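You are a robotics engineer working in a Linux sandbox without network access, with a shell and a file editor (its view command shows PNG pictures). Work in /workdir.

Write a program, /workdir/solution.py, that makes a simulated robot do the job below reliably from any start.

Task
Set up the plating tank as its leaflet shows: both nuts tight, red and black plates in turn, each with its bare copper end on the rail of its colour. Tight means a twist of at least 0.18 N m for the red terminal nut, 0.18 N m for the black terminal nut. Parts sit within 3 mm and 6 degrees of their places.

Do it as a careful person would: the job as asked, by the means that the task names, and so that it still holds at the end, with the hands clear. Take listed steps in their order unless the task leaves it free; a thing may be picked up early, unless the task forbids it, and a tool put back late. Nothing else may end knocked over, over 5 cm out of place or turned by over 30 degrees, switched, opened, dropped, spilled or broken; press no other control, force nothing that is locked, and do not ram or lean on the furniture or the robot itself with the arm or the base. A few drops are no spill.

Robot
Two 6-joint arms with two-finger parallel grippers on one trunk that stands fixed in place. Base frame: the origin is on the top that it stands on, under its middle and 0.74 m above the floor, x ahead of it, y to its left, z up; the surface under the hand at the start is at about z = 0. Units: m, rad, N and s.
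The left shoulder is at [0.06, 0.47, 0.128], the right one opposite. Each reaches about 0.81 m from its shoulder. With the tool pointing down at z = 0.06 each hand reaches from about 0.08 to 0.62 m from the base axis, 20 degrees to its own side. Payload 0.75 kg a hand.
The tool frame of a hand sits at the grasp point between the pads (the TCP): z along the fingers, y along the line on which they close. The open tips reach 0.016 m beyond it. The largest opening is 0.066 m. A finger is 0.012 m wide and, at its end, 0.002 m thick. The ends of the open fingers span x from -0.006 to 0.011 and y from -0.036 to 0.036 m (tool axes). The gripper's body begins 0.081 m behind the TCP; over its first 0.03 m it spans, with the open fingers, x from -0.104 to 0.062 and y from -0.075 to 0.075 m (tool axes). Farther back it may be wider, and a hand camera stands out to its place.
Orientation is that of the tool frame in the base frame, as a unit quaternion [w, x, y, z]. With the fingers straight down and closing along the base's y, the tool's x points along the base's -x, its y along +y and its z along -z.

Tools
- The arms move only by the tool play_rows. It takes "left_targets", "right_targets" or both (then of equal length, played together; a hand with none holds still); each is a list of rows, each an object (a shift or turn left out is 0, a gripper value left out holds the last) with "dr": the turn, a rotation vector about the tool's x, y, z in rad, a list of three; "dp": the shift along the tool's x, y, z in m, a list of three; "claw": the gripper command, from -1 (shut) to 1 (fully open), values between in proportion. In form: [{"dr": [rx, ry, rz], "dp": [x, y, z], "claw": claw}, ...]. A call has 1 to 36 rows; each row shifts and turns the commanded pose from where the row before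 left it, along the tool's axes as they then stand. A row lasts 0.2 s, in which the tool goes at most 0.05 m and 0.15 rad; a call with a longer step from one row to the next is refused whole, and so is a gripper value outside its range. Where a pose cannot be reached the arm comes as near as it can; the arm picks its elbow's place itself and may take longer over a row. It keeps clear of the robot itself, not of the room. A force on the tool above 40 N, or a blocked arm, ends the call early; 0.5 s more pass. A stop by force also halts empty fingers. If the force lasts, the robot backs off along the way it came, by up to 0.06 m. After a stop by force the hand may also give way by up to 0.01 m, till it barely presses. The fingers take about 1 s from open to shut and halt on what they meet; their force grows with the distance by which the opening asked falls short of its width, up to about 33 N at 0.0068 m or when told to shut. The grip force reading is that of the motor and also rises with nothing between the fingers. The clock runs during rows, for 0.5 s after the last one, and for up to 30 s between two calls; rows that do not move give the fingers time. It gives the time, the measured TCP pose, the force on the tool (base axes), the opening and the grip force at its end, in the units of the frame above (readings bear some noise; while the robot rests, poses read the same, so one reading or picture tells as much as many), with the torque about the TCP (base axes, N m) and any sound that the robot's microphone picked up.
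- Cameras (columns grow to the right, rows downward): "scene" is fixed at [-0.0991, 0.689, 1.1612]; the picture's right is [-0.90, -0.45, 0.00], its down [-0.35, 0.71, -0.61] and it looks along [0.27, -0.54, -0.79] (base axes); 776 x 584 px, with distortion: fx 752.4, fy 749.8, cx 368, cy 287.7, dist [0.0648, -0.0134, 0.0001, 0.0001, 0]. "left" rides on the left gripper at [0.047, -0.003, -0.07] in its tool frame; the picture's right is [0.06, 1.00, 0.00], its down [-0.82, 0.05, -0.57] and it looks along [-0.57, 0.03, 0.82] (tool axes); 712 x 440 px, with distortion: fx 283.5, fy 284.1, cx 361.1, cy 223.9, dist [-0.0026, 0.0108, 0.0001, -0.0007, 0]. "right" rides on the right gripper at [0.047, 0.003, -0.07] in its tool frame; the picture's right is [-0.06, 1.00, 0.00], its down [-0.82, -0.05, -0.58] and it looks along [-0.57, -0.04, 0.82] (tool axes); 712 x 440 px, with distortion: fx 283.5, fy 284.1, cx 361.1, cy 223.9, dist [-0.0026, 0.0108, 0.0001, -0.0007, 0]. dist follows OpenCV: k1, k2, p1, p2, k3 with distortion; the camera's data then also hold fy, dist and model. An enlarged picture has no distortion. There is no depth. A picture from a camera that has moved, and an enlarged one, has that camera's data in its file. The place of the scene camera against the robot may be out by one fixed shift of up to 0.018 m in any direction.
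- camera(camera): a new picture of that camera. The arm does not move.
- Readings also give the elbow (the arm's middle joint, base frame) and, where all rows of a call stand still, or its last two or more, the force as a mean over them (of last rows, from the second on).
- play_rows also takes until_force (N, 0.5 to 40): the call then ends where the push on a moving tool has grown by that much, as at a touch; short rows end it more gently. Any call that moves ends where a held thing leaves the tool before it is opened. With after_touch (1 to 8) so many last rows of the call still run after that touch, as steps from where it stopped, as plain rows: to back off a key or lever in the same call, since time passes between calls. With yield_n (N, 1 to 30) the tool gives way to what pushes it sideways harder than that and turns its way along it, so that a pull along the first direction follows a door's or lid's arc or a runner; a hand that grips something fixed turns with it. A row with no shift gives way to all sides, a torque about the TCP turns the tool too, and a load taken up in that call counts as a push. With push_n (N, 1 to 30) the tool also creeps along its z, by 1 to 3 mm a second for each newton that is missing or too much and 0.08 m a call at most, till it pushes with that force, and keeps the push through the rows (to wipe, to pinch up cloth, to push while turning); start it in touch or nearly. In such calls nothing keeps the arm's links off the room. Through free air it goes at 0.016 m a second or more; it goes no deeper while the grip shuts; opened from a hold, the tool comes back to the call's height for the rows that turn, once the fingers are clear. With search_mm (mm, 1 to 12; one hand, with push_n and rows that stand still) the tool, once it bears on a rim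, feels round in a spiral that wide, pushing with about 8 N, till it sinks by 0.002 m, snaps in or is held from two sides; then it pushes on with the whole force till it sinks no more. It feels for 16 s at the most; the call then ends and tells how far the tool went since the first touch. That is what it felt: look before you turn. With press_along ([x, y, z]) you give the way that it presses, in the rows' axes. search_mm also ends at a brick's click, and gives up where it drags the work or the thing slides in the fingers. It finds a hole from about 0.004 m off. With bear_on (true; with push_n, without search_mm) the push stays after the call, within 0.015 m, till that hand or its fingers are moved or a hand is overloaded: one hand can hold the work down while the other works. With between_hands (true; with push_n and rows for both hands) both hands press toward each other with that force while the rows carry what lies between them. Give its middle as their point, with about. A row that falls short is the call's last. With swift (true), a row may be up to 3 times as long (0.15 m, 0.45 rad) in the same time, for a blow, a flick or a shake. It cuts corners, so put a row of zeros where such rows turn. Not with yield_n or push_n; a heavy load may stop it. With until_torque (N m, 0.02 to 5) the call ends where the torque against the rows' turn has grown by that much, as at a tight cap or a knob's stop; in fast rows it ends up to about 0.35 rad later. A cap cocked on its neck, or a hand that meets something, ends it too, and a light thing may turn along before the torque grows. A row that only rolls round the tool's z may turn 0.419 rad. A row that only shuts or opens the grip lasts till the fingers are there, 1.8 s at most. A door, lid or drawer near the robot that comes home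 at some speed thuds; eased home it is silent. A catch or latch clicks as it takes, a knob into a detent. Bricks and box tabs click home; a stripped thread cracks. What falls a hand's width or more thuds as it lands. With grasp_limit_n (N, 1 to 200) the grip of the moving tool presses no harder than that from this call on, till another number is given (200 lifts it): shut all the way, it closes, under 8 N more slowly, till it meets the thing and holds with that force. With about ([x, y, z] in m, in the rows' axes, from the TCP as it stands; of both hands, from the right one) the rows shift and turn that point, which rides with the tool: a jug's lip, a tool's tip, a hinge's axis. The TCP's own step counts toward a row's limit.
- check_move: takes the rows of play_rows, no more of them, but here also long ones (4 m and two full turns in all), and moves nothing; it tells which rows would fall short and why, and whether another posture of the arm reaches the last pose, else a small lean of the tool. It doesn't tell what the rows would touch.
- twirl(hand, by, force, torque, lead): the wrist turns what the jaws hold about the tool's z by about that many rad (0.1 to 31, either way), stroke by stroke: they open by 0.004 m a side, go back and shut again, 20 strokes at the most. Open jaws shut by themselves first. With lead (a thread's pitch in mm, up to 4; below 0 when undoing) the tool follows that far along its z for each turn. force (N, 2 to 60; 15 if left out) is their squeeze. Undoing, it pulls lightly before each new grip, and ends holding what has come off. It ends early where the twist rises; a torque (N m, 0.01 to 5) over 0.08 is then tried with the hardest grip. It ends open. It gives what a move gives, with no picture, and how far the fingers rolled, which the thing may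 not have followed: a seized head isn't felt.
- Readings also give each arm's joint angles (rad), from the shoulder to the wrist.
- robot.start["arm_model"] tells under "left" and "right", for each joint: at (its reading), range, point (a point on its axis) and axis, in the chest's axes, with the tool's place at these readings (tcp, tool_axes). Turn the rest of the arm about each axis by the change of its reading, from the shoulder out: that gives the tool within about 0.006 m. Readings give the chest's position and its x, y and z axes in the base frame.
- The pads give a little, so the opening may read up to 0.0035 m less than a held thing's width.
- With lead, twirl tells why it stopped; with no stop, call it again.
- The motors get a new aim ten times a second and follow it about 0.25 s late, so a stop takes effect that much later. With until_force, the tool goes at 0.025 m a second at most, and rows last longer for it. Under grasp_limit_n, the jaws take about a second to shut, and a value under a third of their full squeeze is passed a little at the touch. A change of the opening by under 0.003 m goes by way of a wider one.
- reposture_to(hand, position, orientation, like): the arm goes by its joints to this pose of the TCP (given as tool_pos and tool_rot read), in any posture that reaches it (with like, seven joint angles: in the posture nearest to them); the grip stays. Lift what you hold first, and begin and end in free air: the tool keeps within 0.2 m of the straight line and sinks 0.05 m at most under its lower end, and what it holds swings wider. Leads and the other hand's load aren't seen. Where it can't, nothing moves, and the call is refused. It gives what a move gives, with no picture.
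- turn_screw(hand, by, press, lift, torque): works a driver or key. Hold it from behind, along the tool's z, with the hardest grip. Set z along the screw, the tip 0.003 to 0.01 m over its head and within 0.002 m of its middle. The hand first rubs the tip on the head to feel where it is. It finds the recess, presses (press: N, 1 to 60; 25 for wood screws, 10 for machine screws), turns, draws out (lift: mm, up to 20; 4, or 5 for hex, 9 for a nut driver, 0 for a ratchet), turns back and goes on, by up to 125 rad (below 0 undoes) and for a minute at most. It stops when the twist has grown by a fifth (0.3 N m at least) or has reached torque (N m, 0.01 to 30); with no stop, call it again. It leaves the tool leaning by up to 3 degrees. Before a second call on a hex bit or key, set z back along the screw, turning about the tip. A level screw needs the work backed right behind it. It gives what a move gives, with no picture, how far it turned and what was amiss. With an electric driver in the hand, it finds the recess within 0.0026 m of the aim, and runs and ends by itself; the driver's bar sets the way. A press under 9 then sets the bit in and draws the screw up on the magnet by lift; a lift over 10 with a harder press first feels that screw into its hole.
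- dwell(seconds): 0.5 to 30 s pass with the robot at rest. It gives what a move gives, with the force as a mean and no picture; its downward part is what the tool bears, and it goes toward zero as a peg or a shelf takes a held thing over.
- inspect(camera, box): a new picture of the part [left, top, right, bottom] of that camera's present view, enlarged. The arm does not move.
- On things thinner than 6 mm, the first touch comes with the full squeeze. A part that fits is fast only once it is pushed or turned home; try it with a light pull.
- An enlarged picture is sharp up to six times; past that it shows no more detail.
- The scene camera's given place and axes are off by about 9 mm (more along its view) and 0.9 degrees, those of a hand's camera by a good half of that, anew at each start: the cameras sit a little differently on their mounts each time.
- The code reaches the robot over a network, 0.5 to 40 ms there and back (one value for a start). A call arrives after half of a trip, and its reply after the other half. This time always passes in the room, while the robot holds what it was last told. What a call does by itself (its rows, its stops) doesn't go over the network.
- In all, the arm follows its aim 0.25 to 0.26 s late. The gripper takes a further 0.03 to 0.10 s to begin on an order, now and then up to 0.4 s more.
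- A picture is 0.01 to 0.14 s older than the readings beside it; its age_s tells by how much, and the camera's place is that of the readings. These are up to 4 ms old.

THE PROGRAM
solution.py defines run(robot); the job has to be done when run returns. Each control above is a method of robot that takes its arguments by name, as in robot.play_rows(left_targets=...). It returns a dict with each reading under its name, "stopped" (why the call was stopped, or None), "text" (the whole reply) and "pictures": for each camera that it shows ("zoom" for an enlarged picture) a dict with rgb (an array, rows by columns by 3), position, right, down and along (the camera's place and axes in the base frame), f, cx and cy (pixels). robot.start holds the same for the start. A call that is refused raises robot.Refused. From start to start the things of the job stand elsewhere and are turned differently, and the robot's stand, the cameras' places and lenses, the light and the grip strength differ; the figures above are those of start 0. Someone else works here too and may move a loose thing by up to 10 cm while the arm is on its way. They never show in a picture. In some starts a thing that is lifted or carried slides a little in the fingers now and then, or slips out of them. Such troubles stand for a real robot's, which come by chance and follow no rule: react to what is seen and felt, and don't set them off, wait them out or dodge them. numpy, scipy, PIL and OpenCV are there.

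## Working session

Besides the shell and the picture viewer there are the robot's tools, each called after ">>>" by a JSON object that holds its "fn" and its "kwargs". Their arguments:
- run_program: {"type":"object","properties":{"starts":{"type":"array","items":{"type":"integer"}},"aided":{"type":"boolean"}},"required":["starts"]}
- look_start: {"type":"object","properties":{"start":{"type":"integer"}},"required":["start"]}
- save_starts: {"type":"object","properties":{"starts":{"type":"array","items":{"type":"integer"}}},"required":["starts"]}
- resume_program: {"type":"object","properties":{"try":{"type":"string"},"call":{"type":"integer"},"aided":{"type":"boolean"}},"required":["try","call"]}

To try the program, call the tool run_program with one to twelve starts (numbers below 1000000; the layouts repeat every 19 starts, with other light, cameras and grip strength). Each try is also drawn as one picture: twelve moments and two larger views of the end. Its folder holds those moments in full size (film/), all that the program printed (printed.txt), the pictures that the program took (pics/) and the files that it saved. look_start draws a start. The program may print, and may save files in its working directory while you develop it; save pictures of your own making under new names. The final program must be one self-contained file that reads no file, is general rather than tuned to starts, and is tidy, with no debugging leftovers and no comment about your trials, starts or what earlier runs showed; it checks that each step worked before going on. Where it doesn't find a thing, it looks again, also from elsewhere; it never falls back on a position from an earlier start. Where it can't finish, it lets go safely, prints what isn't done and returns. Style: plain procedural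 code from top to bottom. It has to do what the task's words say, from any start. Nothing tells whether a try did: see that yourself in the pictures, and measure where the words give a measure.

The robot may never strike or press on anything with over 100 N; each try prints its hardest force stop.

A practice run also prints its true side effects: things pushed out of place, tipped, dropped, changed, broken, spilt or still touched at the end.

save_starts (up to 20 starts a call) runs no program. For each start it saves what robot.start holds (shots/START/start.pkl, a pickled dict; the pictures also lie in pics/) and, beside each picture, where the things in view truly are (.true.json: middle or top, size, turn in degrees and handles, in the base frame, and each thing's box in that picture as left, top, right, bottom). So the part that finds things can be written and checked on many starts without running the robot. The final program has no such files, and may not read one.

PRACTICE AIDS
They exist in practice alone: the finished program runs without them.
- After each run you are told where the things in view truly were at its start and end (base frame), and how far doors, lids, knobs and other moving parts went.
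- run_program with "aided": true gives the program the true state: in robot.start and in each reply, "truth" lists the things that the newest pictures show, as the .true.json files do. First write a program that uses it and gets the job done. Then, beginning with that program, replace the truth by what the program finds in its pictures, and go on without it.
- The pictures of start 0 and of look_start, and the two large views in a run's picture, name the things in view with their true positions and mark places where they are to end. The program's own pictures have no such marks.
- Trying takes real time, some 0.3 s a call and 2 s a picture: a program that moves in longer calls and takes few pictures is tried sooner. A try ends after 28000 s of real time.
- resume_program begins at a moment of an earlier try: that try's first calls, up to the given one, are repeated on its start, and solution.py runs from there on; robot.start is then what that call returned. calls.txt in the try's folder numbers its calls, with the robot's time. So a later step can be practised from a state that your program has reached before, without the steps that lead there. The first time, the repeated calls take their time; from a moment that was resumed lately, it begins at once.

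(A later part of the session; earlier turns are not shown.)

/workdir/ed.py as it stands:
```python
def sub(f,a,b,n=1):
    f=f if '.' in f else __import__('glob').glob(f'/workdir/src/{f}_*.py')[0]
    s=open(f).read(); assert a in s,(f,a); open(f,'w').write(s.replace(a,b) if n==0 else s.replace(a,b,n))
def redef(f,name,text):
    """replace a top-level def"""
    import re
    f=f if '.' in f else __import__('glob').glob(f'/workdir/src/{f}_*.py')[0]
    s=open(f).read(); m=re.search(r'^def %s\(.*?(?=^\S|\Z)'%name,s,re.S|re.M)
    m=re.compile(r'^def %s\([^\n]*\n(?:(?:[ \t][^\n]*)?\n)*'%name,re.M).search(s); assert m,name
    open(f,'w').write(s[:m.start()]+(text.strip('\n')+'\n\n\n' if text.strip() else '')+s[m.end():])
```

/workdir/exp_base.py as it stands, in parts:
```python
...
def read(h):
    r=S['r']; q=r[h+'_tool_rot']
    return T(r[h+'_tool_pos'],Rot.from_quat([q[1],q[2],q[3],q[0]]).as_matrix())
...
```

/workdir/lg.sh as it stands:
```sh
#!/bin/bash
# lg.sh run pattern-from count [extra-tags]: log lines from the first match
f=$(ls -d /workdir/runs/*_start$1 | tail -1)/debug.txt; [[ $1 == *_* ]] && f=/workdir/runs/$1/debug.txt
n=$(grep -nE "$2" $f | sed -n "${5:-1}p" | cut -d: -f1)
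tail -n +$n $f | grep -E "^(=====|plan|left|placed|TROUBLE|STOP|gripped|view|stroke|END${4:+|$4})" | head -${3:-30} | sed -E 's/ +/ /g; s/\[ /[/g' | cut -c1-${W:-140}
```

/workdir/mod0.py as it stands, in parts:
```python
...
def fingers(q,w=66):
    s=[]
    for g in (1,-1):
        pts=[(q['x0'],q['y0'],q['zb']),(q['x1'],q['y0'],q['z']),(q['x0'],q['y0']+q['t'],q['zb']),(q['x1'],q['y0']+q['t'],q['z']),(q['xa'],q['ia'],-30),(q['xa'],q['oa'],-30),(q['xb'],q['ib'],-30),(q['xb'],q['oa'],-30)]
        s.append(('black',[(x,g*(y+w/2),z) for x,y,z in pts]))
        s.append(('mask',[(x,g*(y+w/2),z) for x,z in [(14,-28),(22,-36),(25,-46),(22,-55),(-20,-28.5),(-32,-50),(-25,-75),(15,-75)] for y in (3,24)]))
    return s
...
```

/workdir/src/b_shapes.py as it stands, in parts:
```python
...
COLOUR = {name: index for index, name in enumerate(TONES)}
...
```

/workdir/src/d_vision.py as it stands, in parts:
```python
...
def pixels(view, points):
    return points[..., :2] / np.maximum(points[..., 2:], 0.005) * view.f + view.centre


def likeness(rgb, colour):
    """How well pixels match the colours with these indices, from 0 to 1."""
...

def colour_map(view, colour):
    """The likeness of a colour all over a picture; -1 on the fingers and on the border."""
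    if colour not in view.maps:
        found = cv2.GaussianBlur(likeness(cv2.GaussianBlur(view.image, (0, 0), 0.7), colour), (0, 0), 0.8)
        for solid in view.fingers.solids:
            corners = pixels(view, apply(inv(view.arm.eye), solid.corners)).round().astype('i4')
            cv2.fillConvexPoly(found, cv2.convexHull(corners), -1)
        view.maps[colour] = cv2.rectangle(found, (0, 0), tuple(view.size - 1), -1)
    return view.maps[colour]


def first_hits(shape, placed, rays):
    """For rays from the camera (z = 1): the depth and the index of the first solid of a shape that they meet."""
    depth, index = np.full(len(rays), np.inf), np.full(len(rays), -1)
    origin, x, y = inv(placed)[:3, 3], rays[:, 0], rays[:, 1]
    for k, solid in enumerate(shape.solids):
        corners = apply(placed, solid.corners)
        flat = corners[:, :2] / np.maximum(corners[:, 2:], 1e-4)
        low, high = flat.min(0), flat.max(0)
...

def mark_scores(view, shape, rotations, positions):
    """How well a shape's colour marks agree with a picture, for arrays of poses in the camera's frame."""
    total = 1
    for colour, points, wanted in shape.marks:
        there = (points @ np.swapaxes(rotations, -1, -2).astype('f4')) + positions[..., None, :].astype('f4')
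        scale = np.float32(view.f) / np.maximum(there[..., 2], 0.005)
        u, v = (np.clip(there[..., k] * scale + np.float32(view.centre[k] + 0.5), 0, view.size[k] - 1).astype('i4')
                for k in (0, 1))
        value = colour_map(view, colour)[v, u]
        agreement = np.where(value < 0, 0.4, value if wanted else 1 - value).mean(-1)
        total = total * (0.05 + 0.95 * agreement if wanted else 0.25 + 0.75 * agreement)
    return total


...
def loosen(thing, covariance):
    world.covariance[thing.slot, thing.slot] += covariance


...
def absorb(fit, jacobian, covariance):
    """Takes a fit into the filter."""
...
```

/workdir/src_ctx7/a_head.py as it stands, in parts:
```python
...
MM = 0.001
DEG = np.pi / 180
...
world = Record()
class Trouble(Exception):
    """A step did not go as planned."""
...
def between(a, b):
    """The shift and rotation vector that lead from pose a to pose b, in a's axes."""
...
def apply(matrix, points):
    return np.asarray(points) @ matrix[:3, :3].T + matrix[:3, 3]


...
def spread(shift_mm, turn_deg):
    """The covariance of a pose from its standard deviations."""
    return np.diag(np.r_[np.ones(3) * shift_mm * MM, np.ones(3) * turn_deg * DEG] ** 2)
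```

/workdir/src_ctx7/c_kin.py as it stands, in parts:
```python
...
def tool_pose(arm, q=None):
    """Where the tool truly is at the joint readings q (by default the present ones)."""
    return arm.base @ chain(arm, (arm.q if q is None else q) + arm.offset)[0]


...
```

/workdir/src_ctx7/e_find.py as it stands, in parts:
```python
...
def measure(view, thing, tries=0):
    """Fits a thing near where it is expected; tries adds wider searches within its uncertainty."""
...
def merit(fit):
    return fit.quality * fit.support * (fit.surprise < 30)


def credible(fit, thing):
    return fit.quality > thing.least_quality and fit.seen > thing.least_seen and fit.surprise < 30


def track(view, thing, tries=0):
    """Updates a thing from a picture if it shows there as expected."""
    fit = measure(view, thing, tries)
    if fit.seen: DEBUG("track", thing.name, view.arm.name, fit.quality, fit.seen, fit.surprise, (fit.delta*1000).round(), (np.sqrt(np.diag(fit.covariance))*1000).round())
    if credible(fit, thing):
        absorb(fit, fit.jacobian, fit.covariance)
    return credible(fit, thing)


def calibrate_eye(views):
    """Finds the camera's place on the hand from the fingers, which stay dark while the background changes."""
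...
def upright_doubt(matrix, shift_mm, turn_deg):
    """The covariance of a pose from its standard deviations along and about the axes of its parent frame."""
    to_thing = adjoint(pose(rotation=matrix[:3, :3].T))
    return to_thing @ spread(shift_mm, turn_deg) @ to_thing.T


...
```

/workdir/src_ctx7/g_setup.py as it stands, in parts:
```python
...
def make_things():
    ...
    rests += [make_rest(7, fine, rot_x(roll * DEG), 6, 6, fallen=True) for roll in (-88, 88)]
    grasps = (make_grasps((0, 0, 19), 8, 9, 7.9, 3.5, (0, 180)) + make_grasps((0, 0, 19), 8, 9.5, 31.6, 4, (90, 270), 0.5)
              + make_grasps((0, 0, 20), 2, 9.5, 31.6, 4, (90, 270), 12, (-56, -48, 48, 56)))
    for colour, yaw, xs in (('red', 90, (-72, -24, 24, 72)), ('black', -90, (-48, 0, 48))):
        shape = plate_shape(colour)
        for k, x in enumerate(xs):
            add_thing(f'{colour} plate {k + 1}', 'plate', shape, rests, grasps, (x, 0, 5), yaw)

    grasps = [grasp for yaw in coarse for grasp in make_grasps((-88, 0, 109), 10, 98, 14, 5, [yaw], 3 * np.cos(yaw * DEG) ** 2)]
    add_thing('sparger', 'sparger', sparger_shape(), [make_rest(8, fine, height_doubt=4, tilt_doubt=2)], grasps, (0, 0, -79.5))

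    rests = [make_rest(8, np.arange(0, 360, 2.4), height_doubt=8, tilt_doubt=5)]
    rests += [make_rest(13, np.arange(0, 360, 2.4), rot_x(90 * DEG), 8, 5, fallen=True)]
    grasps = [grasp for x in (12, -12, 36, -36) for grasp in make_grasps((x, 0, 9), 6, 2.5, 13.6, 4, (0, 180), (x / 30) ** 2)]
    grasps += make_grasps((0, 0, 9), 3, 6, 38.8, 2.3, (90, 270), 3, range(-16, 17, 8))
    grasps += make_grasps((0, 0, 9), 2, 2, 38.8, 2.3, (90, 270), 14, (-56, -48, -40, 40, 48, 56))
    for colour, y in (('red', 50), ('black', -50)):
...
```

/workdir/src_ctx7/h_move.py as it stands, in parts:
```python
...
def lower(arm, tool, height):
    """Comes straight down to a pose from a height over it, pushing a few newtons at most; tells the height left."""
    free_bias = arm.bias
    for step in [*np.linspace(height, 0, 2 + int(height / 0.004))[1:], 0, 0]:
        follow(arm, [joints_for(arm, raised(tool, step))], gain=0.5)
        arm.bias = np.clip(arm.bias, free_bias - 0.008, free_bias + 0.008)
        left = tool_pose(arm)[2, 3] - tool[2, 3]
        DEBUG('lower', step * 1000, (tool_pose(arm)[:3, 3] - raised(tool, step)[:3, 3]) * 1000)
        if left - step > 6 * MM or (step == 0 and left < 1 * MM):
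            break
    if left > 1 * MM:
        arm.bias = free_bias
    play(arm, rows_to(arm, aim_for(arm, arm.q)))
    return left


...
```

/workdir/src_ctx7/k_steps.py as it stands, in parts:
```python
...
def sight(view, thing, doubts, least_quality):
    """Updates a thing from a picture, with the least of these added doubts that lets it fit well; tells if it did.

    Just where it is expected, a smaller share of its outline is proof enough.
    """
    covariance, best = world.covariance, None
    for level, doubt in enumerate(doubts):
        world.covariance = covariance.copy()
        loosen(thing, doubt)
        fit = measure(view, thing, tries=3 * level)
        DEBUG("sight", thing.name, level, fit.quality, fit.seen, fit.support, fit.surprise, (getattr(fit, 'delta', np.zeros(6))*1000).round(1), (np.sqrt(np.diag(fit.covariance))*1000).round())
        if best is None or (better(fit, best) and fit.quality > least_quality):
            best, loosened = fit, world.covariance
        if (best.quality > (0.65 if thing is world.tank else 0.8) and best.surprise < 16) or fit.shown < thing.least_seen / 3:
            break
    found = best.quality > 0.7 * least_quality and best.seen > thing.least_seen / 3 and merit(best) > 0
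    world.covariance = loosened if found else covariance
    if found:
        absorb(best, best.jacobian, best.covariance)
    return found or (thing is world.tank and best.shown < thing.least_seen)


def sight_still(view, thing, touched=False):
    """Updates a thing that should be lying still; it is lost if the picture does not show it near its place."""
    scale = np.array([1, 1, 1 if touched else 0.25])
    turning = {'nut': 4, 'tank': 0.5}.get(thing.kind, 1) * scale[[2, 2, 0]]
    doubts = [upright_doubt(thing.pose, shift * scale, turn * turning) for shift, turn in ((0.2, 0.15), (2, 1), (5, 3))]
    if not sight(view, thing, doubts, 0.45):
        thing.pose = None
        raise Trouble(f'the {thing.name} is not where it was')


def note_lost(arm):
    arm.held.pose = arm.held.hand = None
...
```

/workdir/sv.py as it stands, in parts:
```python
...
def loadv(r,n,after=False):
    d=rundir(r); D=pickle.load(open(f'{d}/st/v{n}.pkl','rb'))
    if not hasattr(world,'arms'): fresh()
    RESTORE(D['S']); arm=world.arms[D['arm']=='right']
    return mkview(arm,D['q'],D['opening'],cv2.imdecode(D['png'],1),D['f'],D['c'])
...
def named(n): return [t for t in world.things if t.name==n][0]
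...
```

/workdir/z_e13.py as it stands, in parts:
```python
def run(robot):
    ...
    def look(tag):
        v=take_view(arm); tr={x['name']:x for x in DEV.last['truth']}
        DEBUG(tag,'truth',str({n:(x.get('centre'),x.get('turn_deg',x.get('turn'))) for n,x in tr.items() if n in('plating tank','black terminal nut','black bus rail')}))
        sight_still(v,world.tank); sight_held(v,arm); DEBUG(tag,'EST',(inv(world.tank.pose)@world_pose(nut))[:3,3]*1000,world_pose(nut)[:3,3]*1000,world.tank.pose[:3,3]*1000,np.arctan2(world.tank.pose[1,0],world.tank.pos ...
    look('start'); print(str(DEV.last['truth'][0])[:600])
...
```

```bash
cd /workdir; W=130 ./lg.sh 132 '===== sparger' 60 'lower|follow|settle' 2 | grep -v '^view' | sed -n '13,48p'; grep -E '^plan' runs/024_start132/debug.txt
```

```text
lower 25.48 [0.2 0.7 1.6]
follow right [0.5 6. -12.3 -1.9 3.6 -1. ] [0. -1. 1. 0. -1. -1.] [0. 21. -48. 0.3 20.2 -0.9]
lower 21.84 [0.6 1.1 0.5]
follow right [-0.4 5.4 -10.1 -2.1 5.3 -2.4] [0. -1. 1. 1. -1. -1.] [-0.2 18. -46.1 1.2 18.4 -0.4]
lower 18.2 [0.5 0.5 -0.1]
follow right [0.3 3.8 -12.1 -0.2 0.4 0. ] [0. -1. 1. 1. -1. 0.] [-0. 15.3 -46.1 2.3 15.8 0.8]
lower 14.56 [0.4 1.8 2.3]
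follow right [-0.2 3.7 -10.9 1.9 -3.3 -2.3] [0. -1. 1. 0. -1. -1.] [-0.1 15. -46.1 2.4 15.6 0.8]
lower 10.92 [0.6 2.2 2.3]
follow right [0.3 3. -13.8 -2. 3.8 -2. ] [0. -1. 1. 0. -1. 0.] [-0. 15. -46.1 1.4 17.2 2. ]
lower 7.28 [0.5 1.4 3.1]
follow right [-0.3 3. -22.7 2.1 10. 0. ] [0. -1. 1. 1. -1. 0.] [-0.2 15. -46.1 2.4 15.4 3. ]
lower 3.64 [-0.1 2. 6.2]
TROUBLE the fingers were held up over the sparger
follow right [0.1 -12.2 25.3 4.2 -18.7 -10.4] [0. 1. -1. -1. 1. 1.] [0.2 23. -54.1 0.3 23.4 0.8]
follow right [0.2 0. -0.5 0. -1.4 2. ] [0. 0. 0. 0. 0. 0.] [0.1 30.3 -69.2 -2.2 34.6 7. ]
follow right [5.3 0.2 4.1 -1.8 1.6 7. ] [-1. -1. 1. -1. 1. -1.] [0. 0. 0. 0. 0. 0.]
follow left [-0.3 9.6 -18.6 -0.1 5.2 -2.3] [1. 1. -1. 1. 1. 1.] [0.2 0.1 1.4 1.4 -4.1 -0.8]
follow left [0.5 -4.3 6.2 1.9 -5.5 4.8] [-1. -1. 1. -1. 1. -1.] [0.4 -5.7 12.5 1.5 -7.2 0.6]
follow left [-12.3 -7.5 16.1 0.4 -3.5 -12.7] [-1. -1. 1. 1. 1. -1.] [0.1 -3.1 8.8 0.4 -3.9 -2.3]
follow left [2.9 1.1 -1.6 -1.8 -0.2 6.6] [-1. -1. 1. -1. -1. -1.] [7.5 1.4 -0.9 0.1 -1.8 5.4]
follow left [-2.4 -4.1 -4.6 7.2 -1.3 -2. ] [-1. -1. -1. 1. -1. 1.] [5.8 0.8 0.1 1.2 -1.7 1.4]
follow right [-3.6 5.9 -9.8 0.7 2.6 -6. ] [1. 1. -1. 1. 1. 1.] [-3.2 -0.1 -2.5 1.1 -1. -4.2]
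follow right [-4.7 -8.7 14.2 1.5 -9.6 -6.1] [-1. -1. 1. -1. 1. -1.] [-1. -3.7 3.4 0.7 -2.5 -0.6]
follow right [8.6 -4.5 3. -5.3 -2. 6.6] [-1. -1. 1. 1. 1. -1.] [1.8 1.6 -5.1 -0.2 3.2 3.1]
follow right [2.6 3.4 -3.4 3.1 -0.7 5.1] [-1. -1. 1. -1. -1. -1.] [-3.4 4.3 -6.9 2.9 4.4 -0.9]
follow right [-5.1 7.3 -12.4 0. 6.5 -3.7] [1. 1. -1. -1. -1. -1.] [-4.9 2.2 -4.9 1.1 4.8 -4. ]
follow right [-1.3 -2.6 5.9 3.5 0.6 -7. ] [-1. -1. 1. 1. 1. 1.] [-1.9 -2.2 2.6 1.1 0.9 -1.8]
follow left [9.1 3.8 0.4 -8. 3.8 -1. ] [1. 1. -1. 1. -1. 1.] [7.2 3.3 2.9 -3.1 -0.9 2.6]
===== sparger call 129 t 415.1 cpu 47.56
plan sparger right -40 255 3.58 [510. -450. 0.]
follow left [3.5 2.8 2.3 0.3 -1.3 9. ] [-1. -1. 1. -1. 1. -1.] [1.7 1. 2.7 1.7 -3.1 3.2]
follow right [0.7 12.2 -22.1 -1. 12. 4.2] [1. 1. -1. -1. -1. 1.] [-1.1 -0.6 -1. -1. 0.6 2.4]
TROUBLE the sparger is not where it was
plan sparger right -40 270 2.56 [ 525. -465.    0.]
plan sparger right 32 90 3.39 [  90. -240.    0.]
plan sparger right -40 255 3.58 [ 510. -450.    0.]
plan sparger left 0 270 0.83 [120. 105.   0.]
plan sparger left 0 270 5.63 [405. 420.   0.]
plan sparger left -48 285 5.83 direct
plan sparger right 8 270 0.37 direct
plan sparger right -8 75 0.46 direct
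```

```bash
cd /workdir; export OMP_NUM_THREADS=1 OPENBLAS_NUM_THREADS=1; python - <<'E'
from ed import *
redef('d','colour_map','''
def colour_map(view, colour):
    """The likeness of a colour all over a picture; -1 on the fingers and on the border."""
    if colour not in view.maps:
        smooth = cv2.GaussianBlur(view.image, (0, 0), 0.7)
        found = likeness(smooth, colour)
        if colour == COLOUR['grey']:
            # In dim light the tray is as grey as the sparger on it, which is still the darker of the two.
            level = np.log(smooth.max(2) + 8)
            usual = cv2.GaussianBlur(level * found, (0, 0), 12) / (cv2.GaussianBlur(found, (0, 0), 12) + 1e-6)
            found = found * (1 - np.tanh((level - usual - 0.03) / 0.06)) / 2
        found = cv2.GaussianBlur(found, (0, 0), 0.8)
        for solid in view.fingers.solids:
            corners = pixels(view, apply(inv(view.arm.eye), solid.corners)).round().astype('i4')
            cv2.fillConvexPoly(found, cv2.convexHull(corners), -1)
        view.maps[colour] = cv2.rectangle(found, (0, 0), tuple(view.size - 1), -1)
    return view.maps[colour]
''')
sub('d','def mark_scores(view, shape, rotations, positions):','def mark_scores(view, marks, rotations, positions):')
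sub('d',"How well a shape's colour marks agree","How well colour marks agree")
sub('d','in shape.marks:','in marks:')
sub('e','mark_scores(view, shape, ','mark_scores(view, shape.marks, ',0)
sub('e','''def credible(fit, thing):
    return fit.quality > thing.least_quality and fit.seen > thing.least_seen and fit.surprise < 30
''','''def credible(fit, thing):
    return fit.quality > thing.least_quality and fit.seen > thing.least_seen and fit.surprise < 30


def misled(view, thing, fit):
    """Whether a fit has caught on the wrong edges: the thing's own colour is missing, or it lies farther along."""
    if not thing.grasps or thing.hand:
        return False
    shifts, rotation = np.arange(-100, 101, 4) * MM, fit.placed[:3, :3]
    scores = mark_scores(view, thing.shape.marks, rotation, apply(fit.placed, shifts[:, None] * [1, 0, 0]))
    gain = scores.max() / scores[abs(shifts) < 5 * MM].max()
    return (mark_scores(view, thing.shape.marks[:1], rotation, fit.placed[:3, 3]) < 0.2
            or (thing.kind in ('sparger', 'rail') and gain > 1.8 + 1.2 * thing.seated + 0.3 * thing.failures))
''')
sub('e','''    if credible(fit, thing):
        absorb(fit, fit.jacobian, fit.covariance)
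    return credible(fit, thing)
''','''    found = credible(fit, thing) and not misled(view, thing, fit)
    if found:
        absorb(fit, fit.jacobian, fit.covariance)
    return found
''')
sub('k','''    found = best.quality > 0.7 * least_quality and best.seen > thing.least_seen / 3 and merit(best) > 0
''','''    found = (best.quality > 0.7 * least_quality and best.seen > thing.least_seen / 3 and merit(best) > 0
             and not misled(view, thing, best))
''')
sub('k','''    return found or (thing is world.tank and best.shown < thing.least_seen)''','''    return found or best.shown < thing.least_seen * (1 if thing is world.tank else 0.5)''')
sub('k','''lets it fit well; tells if it did.

    Just where it is expected, a smaller share of its outline is proof enough.''','''lets it fit well.

    Just where it is expected, a smaller share of its outline is proof enough. False if it should show and does not.''')
redef('k','sight_still','''
def sight_still(view, thing, touched=False):
    """Updates a thing that should be lying still; it is lost if the picture does not show it near its place."""
    doubts, turning = [], {'nut': 4, 'tank': 0.5}.get(thing.kind, 1)
    for shift, turn, tipping in ((0.2, 0.15, 0.02), (2, 1, 0.25), (5, 3, 0.25)):
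        scale = np.array([1, 1, 1 if touched else tipping])
        doubts.append(upright_doubt(thing.pose, shift * scale, turn * turning * scale[[2, 2, 0]]))
    if not sight(view, thing, doubts, 0.45):
        thing.pose = None
        raise Trouble(f'the {thing.name} is not where it was')
''')
sub('h','''        arm.bias = np.clip(arm.bias, free_bias - 0.008, free_bias + 0.008)
''','''        added = arm.bias - free_bias
        push = norm(between(tool_pose(arm), tool_pose(arm, arm.q + added)) * [1, 1, 1, 0.2, 0.2, 0.2])
        arm.bias = free_bias + added / max(push / (5 * MM), 1)
''')
sub('g',"3 * np.cos(yaw * DEG) ** 2)]","3 * np.cos(yaw * DEG) ** 2, range(-16, 49, 8))]")
E
cat > t36.py <<'E'
# how often `misled` fires on the sightings of the runs
from sv import *
import re
for run in sys.argv[1:]:
    L=open(run+'/debug.txt').read().split('\n'); c=0; last=None
    for i,l in enumerate(L):
        if l.startswith('view'): n=int(l.split()[1])
        m=re.match(r'sight (.*?) 0 ([\d.]+)',l)
        if m and m[1]!='tank':
            v=loadv(run,n); t=named(m[1])
            if t.hand or t.pose is None or (t.kind=='nut' and t.seated and n%3): continue
            loosen(t,spread(1,1)); f=measure(v,t); c+=1
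            k=mark_scores(v,t.shape.marks[:1],f.placed[:3,:3],f.placed[:3,3])
            if (misled(v,t,f) or k<0.35) and float(m[2])>0.1: print(run[-12:],n,t.name,'seated'*t.seated,'%.2f key %.2f'%(f.quality,k),misled(v,t,f),flush=True)
E
(python t36.py runs/022_start* > /tmp/a22.txt &  python t36.py runs/024_start* > /tmp/a24.txt; wait); cat /tmp/a22.txt /tmp/a24.txt
```

```text
022_start115 155 heater seated 0.92 key 0.13 True
022_start117 13 sparger  0.52 key 0.05 True
022_start117 14 sparger  0.62 key 0.05 True
022_start120 207 heater seated 0.92 key 0.05 True
022_start123 183 heater seated 0.87 key 0.06 True
022_start125 75 red nut  0.66 key 0.34 False
024_start127 160 heater seated 0.95 key 0.05 True
024_start129 165 heater seated 0.69 key 0.25 False
024_start132 68 sparger seated 0.52 key 0.05 True
024_start132 69 sparger seated 0.58 key 0.05 True
024_start132 70 sparger seated 0.58 key 0.05 True
024_start132 81 sparger seated 0.42 key 0.05 True
024_start132 82 sparger seated 0.59 key 0.05 True
024_start132 83 sparger seated 0.62 key 0.05 True
024_start133 13 sparger  0.28 key 0.05 True
024_start143 13 sparger  0.34 key 0.05 True
024_start143 14 sparger  0.47 key 0.05 True
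024_start143 15 sparger  0.71 key 0.05 True
024_start143 40 red rail  0.92 key 0.86 True
024_start143 158 heater seated 0.91 key 0.05 True
```

```bash
cd /workdir && ls && wc -l src/*.py && cat mk.sh && cat z_dev.py z_e8.py 2>/dev/null | head -120; ls src
```

```text
__pycache__
ba.py
dev.py
e1.py
e2.py
e3.py
e4.py
e5.py
e6.py
ed.py
exp_base.py
exp_kin.py
fin.py
kin0.py
kin_test.py
lg.sh
mk.sh
mod0.py
mont.py
off.py
pics
plot.py
pm.py
runs
shots
solution.py
src
src_ctx3
src_ctx5
src_ctx6
src_ctx7
start0
survey
sv.py
t1.py
t10.py
t11.py
t12.py
t13.py
t14.py
t15.py
t16.py
t17.py
t18.py
t19.py
t2.py
t20.py
t21.py
t22.py
t23.py
t24.py
t25.py
t26.py
t27.py
t28.py
t29.py
t3.py
t30.py
t31.py
t32.py
t33.py
t34.py
t35.py
t36.py
t4.py
t5.py
t6.py
t7.py
t8.py
t9.py
v
vis0.py
z_dev.py
z_e10.py
z_e11.py
z_e12.py
z_e13.py
z_e7.py
z_e8.py
z_e9.py
z_res.py
   91 src/a_head.py
  158 src/b_shapes.py
   57 src/c_kin.py
  254 src/d_vision.py
  197 src/e_find.py
  124 src/g_setup.py
  234 src/h_move.py
   71 src/i_look.py
  153 src/j_plan.py
  202 src/k_steps.py
   98 src/l_nuts.py
  123 src/m_job.py
 1762 total
#!/bin/bash
cd /workdir; cat src/[a-y]_*.py z_dev.py "$@" > solution.py; python -m py_compile solution.py
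import pickle, time, os, copy
np.set_printoptions(precision=4, suppress=True, linewidth=200)
LOGF=None; DEV=Record(calls=0,t=0,pics=0)
def DEBUG(tag,*a):
    global LOGF
    if LOGF is None: LOGF=open('debug.txt','w',buffering=1)
    print(tag,*[(np.round(x,2) if np.ndim(x)==0 else np.round(x,1)) if not isinstance(x,str) else x for x in a],file=LOGF)
class Counter:
    def __init__(s,r): s.r=r; s.start=r.start; s.Refused=r.Refused
    def __getattr__(s,n):
        def call(**k):
            out=getattr(s.r,n)(**k); DEV.calls+=1; DEV.t=out.get('t',DEV.t); DEV.last=out
            if out.get('stopped'): DEBUG('STOP',n,DEV.calls,out['text'][:300])
            return out
        return call
def STATE():
    ix=lambda x,L: None if x is None else [x is y for y in L].index(True)
    return dict(cov=world.covariance.astype('f8'),slots=list(world.slots),stands=[(k,s.corners,m) for k,s,m in world.stands[3:]],
      things=[dict(pose=t.pose,hand=ix(t.hand,world.arms),seated=t.seated,done=t.done,place=t.place,origin=t.origin,failures=t.failures,idle=list(t.idle),turned=t.turned) for t in world.things],
      arms=[{k:(ix(v,world.things) if k=='held' else v) for k,v in vars(a).items()} for a in world.arms],bare=None if world.bare is None else np.packbits(world.bare),calls=DEV.calls)
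def RESTORE(S):
    world.covariance=S['cov'].copy(); world.slots=list(S['slots']); world.stands=world.stands[:3]+[(k,make_shape([('white',c/MM)]),m) for k,c,m in S['stands']]
    world.bare=None if S['bare'] is None else np.unpackbits(S['bare'])[:CELLS[...,0].size].reshape(CELLS.shape[:2])>0
    for t,d in zip(world.things,S['things']):
        vars(t).update(d); t.hand=None if d['hand'] is None else world.arms[d['hand']]
    for a,d in zip(world.arms,S['arms']):
        vars(a).update(d); a.held=None if d['held'] is None else world.things[d['held']]
    DEV.calls=S['calls']; key=tuple(t.name for t in world.things if t.done)
    if key!=getattr(world,'mkey',None) or True: world.tank.model=tank_shape([t for t in world.things if t.done]); world.mkey=key
def CHECKPOINT(name):
    DEBUG('=====',name,'call',DEV.calls,'t',DEV.t,'cpu',time.process_time()); os.makedirs('st',exist_ok=True); pickle.dump(STATE(),open(f'st/c{DEV.calls}.pkl','wb'))
_take_view=take_view
def take_view(arm,crop=WIDE_BOX):
    v=_take_view(arm,crop); DEV.pics+=1; os.makedirs('st',exist_ok=True); DEBUG('view',DEV.pics,arm.name,'call',DEV.calls,tool_pose(arm)[:3,3]*1000)
    pickle.dump(dict(S=STATE(),arm=arm.name,q=v.q,opening=arm.opening,f=v.f,c=v.centre,png=cv2.imencode('.png',v.image.astype('u1'))[1]),open(f'st/v{DEV.pics}.pkl','wb'))
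    return v
_run=run
def run(robot):
    _run(Counter(robot)); DEBUG('END','t',DEV.t,'cpu',time.process_time())
    for arm in world.arms:
        if not arm.held and world.tank.pose is not None:
            attempt(grip,arm,WIDE_OPEN); attempt(view_of,arm,world.tank.pose[:3,3],0.3); attempt(park,arm)
a_head.py
b_shapes.py
c_kin.py
d_vision.py
e_find.py
g_setup.py
h_move.py
i_look.py
j_plan.py
k_steps.py
l_nuts.py
m_job.py
```

```bash
cd /workdir && cat src/a_head.py src/b_shapes.py src/c_kin.py
```

```text
"""Sets up the plating tank as its leaflet shows.

The parts are found with the two hand cameras by fitting solid models to the edges in the pictures. One Kalman
filter holds the parts' poses together with the errors of the arms and the camera mounts, so every look also
calibrates the robot. Each part is then picked, looked at in the fingers, lowered into its place and checked.
"""
from types import SimpleNamespace as Record

import cv2
import numpy as np
from numpy.linalg import inv, norm
from scipy.optimize import linear_sum_assignment
from scipy.spatial import ConvexHull
from scipy.spatial.transform import Rotation

MM = 0.001
DEG = np.pi / 180
UP = np.array([0.0, 0.0, 1.0])

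world = Record()


class Trouble(Exception):
    """A step did not go as planned."""


# ---------------------------------------------------------------- geometry

def pose(position=(0, 0, 0), rotation=np.eye(3)):
    matrix = np.eye(4)
    matrix[:3, :3] = rotation
    matrix[:3, 3] = position
    return matrix


def rot_x(angle):
    c, s = np.cos(angle), np.sin(angle)
    return np.array([[1, 0, 0], [0, c, -s], [0, s, c]])


def rot_y(angle):
    c, s = np.cos(angle), np.sin(angle)
    return np.array([[c, 0, s], [0, 1, 0], [-s, 0, c]])


def rot_z(angle):
    c, s = np.cos(angle), np.sin(angle)
    return np.array([[c, -s, 0], [s, c, 0], [0, 0, 1]])


def skew(v):
    return np.array([[0, -v[2], v[1]], [v[2], 0, -v[0]], [-v[1], v[0], 0]])


def twist(x):
    """The pose of a shift x[:3] and a rotation vector x[3:]."""
    return pose(x[:3], cv2.Rodrigues(np.array(x[3:], float))[0])


def between(a, b):
    """The shift and rotation vector that lead from pose a to pose b, in a's axes."""
    step = inv(a) @ b
    r = step[:3, :3]
    axis = np.array([r[2, 1] - r[1, 2], r[0, 2] - r[2, 0], r[1, 0] - r[0, 1]]) / 2
    angle = np.arctan2(norm(axis), (np.trace(r) - 1) / 2)
    return np.r_[step[:3, 3], axis / np.sinc(angle / np.pi) if angle < 3 else cv2.Rodrigues(r)[0][:, 0]]


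def adjoint(matrix):
    """Carries a small shift and turn from a pose's own axes into its parent's."""
    r = matrix[:3, :3]
    return np.block([[r, skew(matrix[:3, 3]) @ r], [np.zeros((3, 3)), r]])


def apply(matrix, points):
    return np.asarray(points) @ matrix[:3, :3].T + matrix[:3, 3]


def raised(matrix, height):
    return pose(UP * height) @ matrix


def tilt_of(matrix):
    return np.arccos(np.clip(matrix[2, 2], -1, 1))


def spread(shift_mm, turn_deg):
    """The covariance of a pose from its standard deviations."""
    return np.diag(np.r_[np.ones(3) * shift_mm * MM, np.ones(3) * turn_deg * DEG] ** 2)


# ---------------------------------------------------------------- shapes (mm)

# Mean and width of log(red / green), log(green / blue) and log brightness of each surface.
TONES = {
    'red': (1.0, 0.19, 5.05, 0.2, 0.14, 0.5),
    'copper': (0.53, 0.58, 4.95, 0.13, 0.17, 0.55),
    'orange': (0.65, 0.97, 5.3, 0.13, 0.25, 0.4),
    'yellow': (0.2, 1.45, 5.3, 0.12, 0.4, 0.4),
    'green': (-0.68, 0.52, 4.75, 0.22, 0.14, 0.45),
    'blue': (-0.34, -0.42, 4.8, 0.15, 0.1, 0.45),
    'black': (0.06, 0.11, 3.95, 0.085, 0.09, 0.5),
    'grey': (0.03, 0.08, 4.65, 0.08, 0.08, 0.33),
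    'white': (0.05, 0.12, 5.35, 0.08, 0.11, 0.33),
    'steel': (0, 0, 4.8, 0.2, 0.2, 1.2),
    'dot': (0, 0, 4.5, 9, 9, 9),
    'pit': (0, 0, 4.5, 9, 9, 9),
    'hole': (0, 0, 4.5, 9, 9, 9),
    'blind': (0, 0, 4.5, 9, 9, 9),
}
COLOUR = {name: index for index, name in enumerate(TONES)}
TONE_TABLE = np.array(list(TONES.values()), 'f4')


def box(x0, x1, y0, y1, z0, z1):
    return [(x, y, z) for x in (x0, x1) for y in (y0, y1) for z in (z0, z1)]


def ring(radius, z, count, x=0, y=0):
    return [(x + radius * np.cos(a), y + radius * np.sin(a), z) for a in np.arange(count) * 2 * np.pi / count]


def lathe(x, y, profile, count=20):
    return [point for radius, z in profile for point in ring(radius, z, count, x, y)]


def hole(x, y, radius, z, look='hole'):
    return look, lathe(x, y, [(radius, z - 0.05), (radius, z + 0.05)], 20 if radius > 2 else 6)


def make_shape(solids, marks=(), step=3):
    """A model of convex solids, each (colour, corners), with points along their edges.

    The marks, each (colour, points, wanted), say where a picture should and should not show a colour.
    """
    shape, rows = Record(solids=[], source=solids), []
    for index, (colour, corners) in enumerate(solids):
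        corners = np.array(corners, float) * MM
        hull = ConvexHull(corners)
        normals = hull.equations[:, :3]
        shape.solids.append(Record(colour=COLOUR[colour], corners=corners,
                                   planes=np.unique(hull.equations.round(6), axis=0)))
        for face, triangle in enumerate(hull.simplices):
            for corner, other in enumerate(hull.neighbors[face]):
                a, b = corners[np.delete(triangle, corner)]
                length = norm(b - a)
                if other > face and normals[face] @ normals[other] < 0.99999 and length > 0.4 * MM:
                    count = max(1, round(length / MM / step))
                    rows += [[*(a + (b - a) * (k + 0.5) / count), *(b - a) / length, *normals[face], *normals[other],
                              length / count, index, COLOUR[colour]] for k in range(count)]
    rows = np.array(rows)
    shape.points, shape.along, shape.side_a, shape.side_b = np.split(rows[:, :12], 4, axis=1)
    shape.length, shape.solid, shape.colour = rows[:, 12], rows[:, 13].astype(int), rows[:, 14].astype(int)
    shape.corners = np.vstack([solid.corners for solid in shape.solids])
    shape.middles = np.array([solid.corners.mean(0) for solid in shape.solids])[shape.solid]
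    shape.marks = [(COLOUR[colour], np.array(points, 'f4') * MM, wanted) for colour, points, wanted in marks]
    return shape


def tank_shape(parts=()):
    """Origin: the middle of the rim's top; +x: the end with two holes and the nuts; +y: the red side."""
    solids = [hole(-107, 0, 7.7, 0), hole(107, 18, 5.7, 0), hole(107, -18, 3.7, 0),
              ('white', box(-130, 130, -62, 62, -95.5, -81.5))]
    solids += [('blind' if colour == 'grey' else colour, apply(part.pose, np.array(corners) * MM) / MM)
               for part in parts for colour, corners in part.shape.source if colour != 'dot']
    for s, colour in ((1, 'red'), (-1, 'black')):
        solids += [('grey', box(-124, 124, s * 40, s * 60, -7, 0)), ('grey', box(s * 96, s * 124, -40, 40, -15.6, 0)),
                   (colour, box(-90, 90, s * 45.3, s * 60.3, -0.05, 0.1)), (colour, box(-90, 90, s * 60.1, s * 60.3, -7.1, 0))]
        solids += [('steel', lathe(x, s * 50, [(3, 0), (3, 7.2), (1.75, 12.4)], 12)) for x in (-104, 104)]
    xs = (12, -81, -60, -36, -12, 36, 60, 81)
    marks = [('red', [(x, 53, 0) for x in xs], True), ('black', [(x, -53, 0) for x in xs], True),
             ('red', [(-97, 56, 0), (97, 56, 0)], False), ('red', [(x, y, 0) for x in xs[1::2] for y in (40, 66)], False)]
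    return make_shape(solids, marks)


def sparger_shape():
    """Origin: the middle of the pipe ring's underside; the riser stands at -x."""
    solids = [('grey', lathe(-88, 0, [(5, 8), (5, 95.2)], 16)), ('blue', lathe(-88, 0, [(7, 95.2), (7, 120), (5.6, 122)]))]
    for s in (1, -1):
        solids += [('grey', [(z, x, y) for x, y, z in lathe(s * 32, 5, [(5, -92), (5, 92)], 16)]),
                   ('grey', [(x, z, y) for x, y, z in lathe(s * 88, 5, [(5, -36), (5, 36)], 16)])]
        solids += [hole(x, s * 32, 1.2, 10, 'dot') for x in range(-72, 73, 16)]
    xs = (-70, -35, 0, 35, 70)
    marks = [('blue', [(-88, 0, 117), (-88, 0, 102)], True),
             ('grey', [(x, y, 5) for x in xs for y in (-32, 32)] + [(88, -15, 5), (88, 15, 5)], True),
             ('grey', [(x, y, 5) for x in xs[1:] for y in (-46, -18, 18, 46)], False)]
    return make_shape(solids, marks)


def rail_shape(colour):
    """Origin: the middle of the underside; x along the rail."""
    solids = [('copper', box(-113.8, 113.8, -6.75, 6.75, 0, 5)), hole(-104, 0, 3.75, 5), hole(104, 0, 3.75, 5)]
    for s in (1, -1):
        for x in (0, 24, 48, 72):
            profile = [(x + 4.6, 5), (x + 4.6, 10), (x + 6.75, 13)]
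            profile += [(x + 19.4, 5), (x + 19.4, 10), (x + 17.25, 13)] if x < 72 else [(85.9, 5), (84.6, 13)]
            solids.append((colour, [(s * x, y, z) for x, z in profile for y in (-6.8, 6.8)]))
    marks = [(colour, [(x, 0, 10) for x in (12, -12, 36, -36, 60, -60, 81, -81)], True),
             ('copper', [(x, 0, 4) for x in (0, 24, -24, 48, -48, 72, -72)], True),
             ('copper', [(x, 0, 4) for x in (-110.5, -95, 95, 110.5)], True),
             ('copper', [(-120, 0, 4), (120, 0, 4)], False)]
    return make_shape(solids, marks)


def nut_shape(colour):
    """Origin: the middle of the boss's underside."""
    solids = [(colour, lathe(0, 0, [(11.8, 6), (12.8, 7), (12.8, 15.8), (11.8, 16.8)], 24)),
              (colour, lathe(0, 0, [(6.8, 0), (6.8, 6)])), hole(0, 0, 3.3, 16.8, 'pit'), hole(0, 0, 3.3, 0, 'pit')]
    marks = [(colour, [(7, 0, 11.5)] + ring(10, 11.5, 12)[k::3] + ring(6.5, 11.5, 6)[k::3], True) for k in range(3)]
    return make_shape(solids, marks + [(colour, ring(19, 11.5, 8), False)])


def plate_shape(colour):
    """Origin: the middle of the bar's underside; +x: the bare copper end."""
    tab = box(-15.8, 15.8, -3.05, 3.05, 7.1, 26.5) + box(-14.9, 14.9, -3.95, 3.95, 7.1, 26.5)
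    solids = [('copper', box(-30.5, 62, -3.85, 3.85, 0, 7.1)), ('white', box(-62, -30.5, -3.85, 3.85, 0, 7.1)),
              (colour, tab + box(-14, 14, -2.15, 2.15, 7.1, 27.4)),
              ('steel', box(-38, 38, -1.1, 1.1, -63, 0) + box(-34, 34, -1.1, 1.1, -69, 0))]
    marks = [(colour, [(x, 0, 22) for x in (0, -12, 12)], True), ('copper', [(x, 0, 4) for x in (28, 43, 58)], True),
             ('white', [(x, 0, 4) for x in (-36, -47, -58)], True), ('copper', [(68, 0, 4), (-36, 0, 4)], False)]
    return make_shape(solids, marks)


def probe_shape(colour, cap, stem):
    """Origin: the tip."""
    solids = [(colour, lathe(0, 0, [(cap, 60), (cap, 87.7), (cap - 1.5, 90)])),
              ('steel', lathe(0, 0, [(stem - 1.35, 0), (stem, 2), (stem, 60)], 16))]
    marks = [(colour, [(0, 0, 86), (0, 0, 65)] + ring(cap - 3, 76, 4), True), (colour, ring(cap + 9, 76, 6), False)]
    return make_shape(solids, marks)


def leaflet_shape():
    """Origin: the middle of the lower edge; z up the board, which faces -x."""
    paper = [(0, y, 4) for y in (0, -180, -90, 90, 180)] + [(0, y, z) for y in (190, 75, -66, -204) for z in (50, 130)]
    drawings = [(0, y, z) for y in (-85, -135, -185) for z in (28, 66)] + [(0, y, 62) for y in (-25, 0, 25)]
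    beside = [(-10, y, -10) for y in (0, -180, -90, 90, 180)] + [(0, y, z) for y in (-225, 225) for z in (20, 70)]
    return make_shape([('white', box(0, 1, -210, 210, 0, 300))],
                      [('white', paper, True), ('white', drawings, False), ('white', beside, False)], step=6)


def finger_solids(opening, tip=(-1.6, 8.4)):
    """The fingers in the tool frame at an opening in mm, each as its wedge and the bulge behind it."""
    wedge = box(*tip, 0, 1.75, 15.9, 15.9) + box(-18.8, 17.8, 4.8, 22.5, -31.6, -31.6)
    bulge = [(x, y, z) for x, z in ((17, -29.5), (24, -37), (28, -48), (24, -57), (-20, -30), (-32, -52), (-25, -77),
                                    (15, -77)) for y in (3, 42)]
    return [(colour, [(x, s * (y + opening / 2), z) for x, y, z in part])
            for s in (1, -1) for colour, part in (('black', wedge), ('blind', bulge))]


# ---------------------------------------------------------------- arm kinematics

LOWEST = np.array([-2.0, -1.2, 0.30, -2.2, 0.25, -3.0])
HIGHEST = np.array([2.0, 1.2, 2.9, 2.2, 2.15, 3.0])
UPPER_ARM = np.array([0.0595, 0, 0.3])
FOREARM = 0.3
HAND = 0.1998


def chain(arm, q):
    """The nominal tool pose at joint angles q, and its motion (shift at the origin, turn) for each joint."""
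    s = -arm.side
    waist = rot_z(s * q[0])
    upper = waist @ rot_y(q[1])
    elbow = arm.shoulder + upper @ UPPER_ARM
    fore = upper @ rot_y(q[2]) @ rot_z(s * q[3])
    wrist = elbow + fore[:, 2] * FOREARM
    hand = fore @ rot_y(q[4]) @ rot_z(s * q[5])
    axes = np.array([s * UP, waist[:, 1], waist[:, 1], s * fore[:, 2], fore[:, 1], s * hand[:, 2]])
    points = np.array([arm.shoulder, arm.shoulder, elbow, wrist, wrist, wrist])
    return pose(wrist + hand[:, 2] * HAND, hand), np.c_[np.cross(points, axes), axes].T


def nominal_joints(arm, tool):
    """The joint angles of a nominal tool pose, or None beyond the arm's length."""
    s = -arm.side
    wrist = tool[:3, 3] - HAND * tool[:3, 2] - arm.shoulder
    upper, crook = norm(UPPER_ARM), np.arctan2(UPPER_ARM[0], UPPER_ARM[2])
    cosine = (wrist @ wrist - upper ** 2 - FOREARM ** 2) / (2 * upper * FOREARM)
    if abs(cosine) > 1:
        return None
    waist, bend = np.arctan2(wrist[1], wrist[0]), np.arccos(cosine)
    pitch = np.arctan2(norm(wrist[:2]), wrist[2]) - np.arctan2(FOREARM * np.sin(bend), upper + FOREARM * cosine)
    w = (rot_z(waist) @ rot_y(pitch + bend)).T @ tool[:3, :3]
    return np.array([s * waist, pitch - crook, bend + crook, s * np.arctan2(w[1, 2], w[0, 2]),
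                     np.arccos(np.clip(w[2, 2], -1, 1)), s * np.arctan2(w[2, 1], -w[2, 0])])


def tool_pose(arm, q=None):
    """Where the tool truly is at the joint readings q (by default the present ones)."""
    return arm.base @ chain(arm, (arm.q if q is None else q) + arm.offset)[0]


def joints(arm, tool, margin=0.0):
    """The joint readings at which the tool truly has this pose, or None if it is out of reach."""
    q = nominal_joints(arm, inv(arm.base) @ tool)
    if q is None:
        return None
    q = q - arm.offset
    return q if (q > LOWEST + margin).all() and (q < HIGHEST - margin).all() else None


def pointing(yaw, lean=0.0):
    """Fingers down, with the camera on the side of the yaw and the tips leaning toward that side."""
    return rot_z(yaw) @ rot_y(-lean) @ np.diag([1.0, -1.0, -1.0])
```

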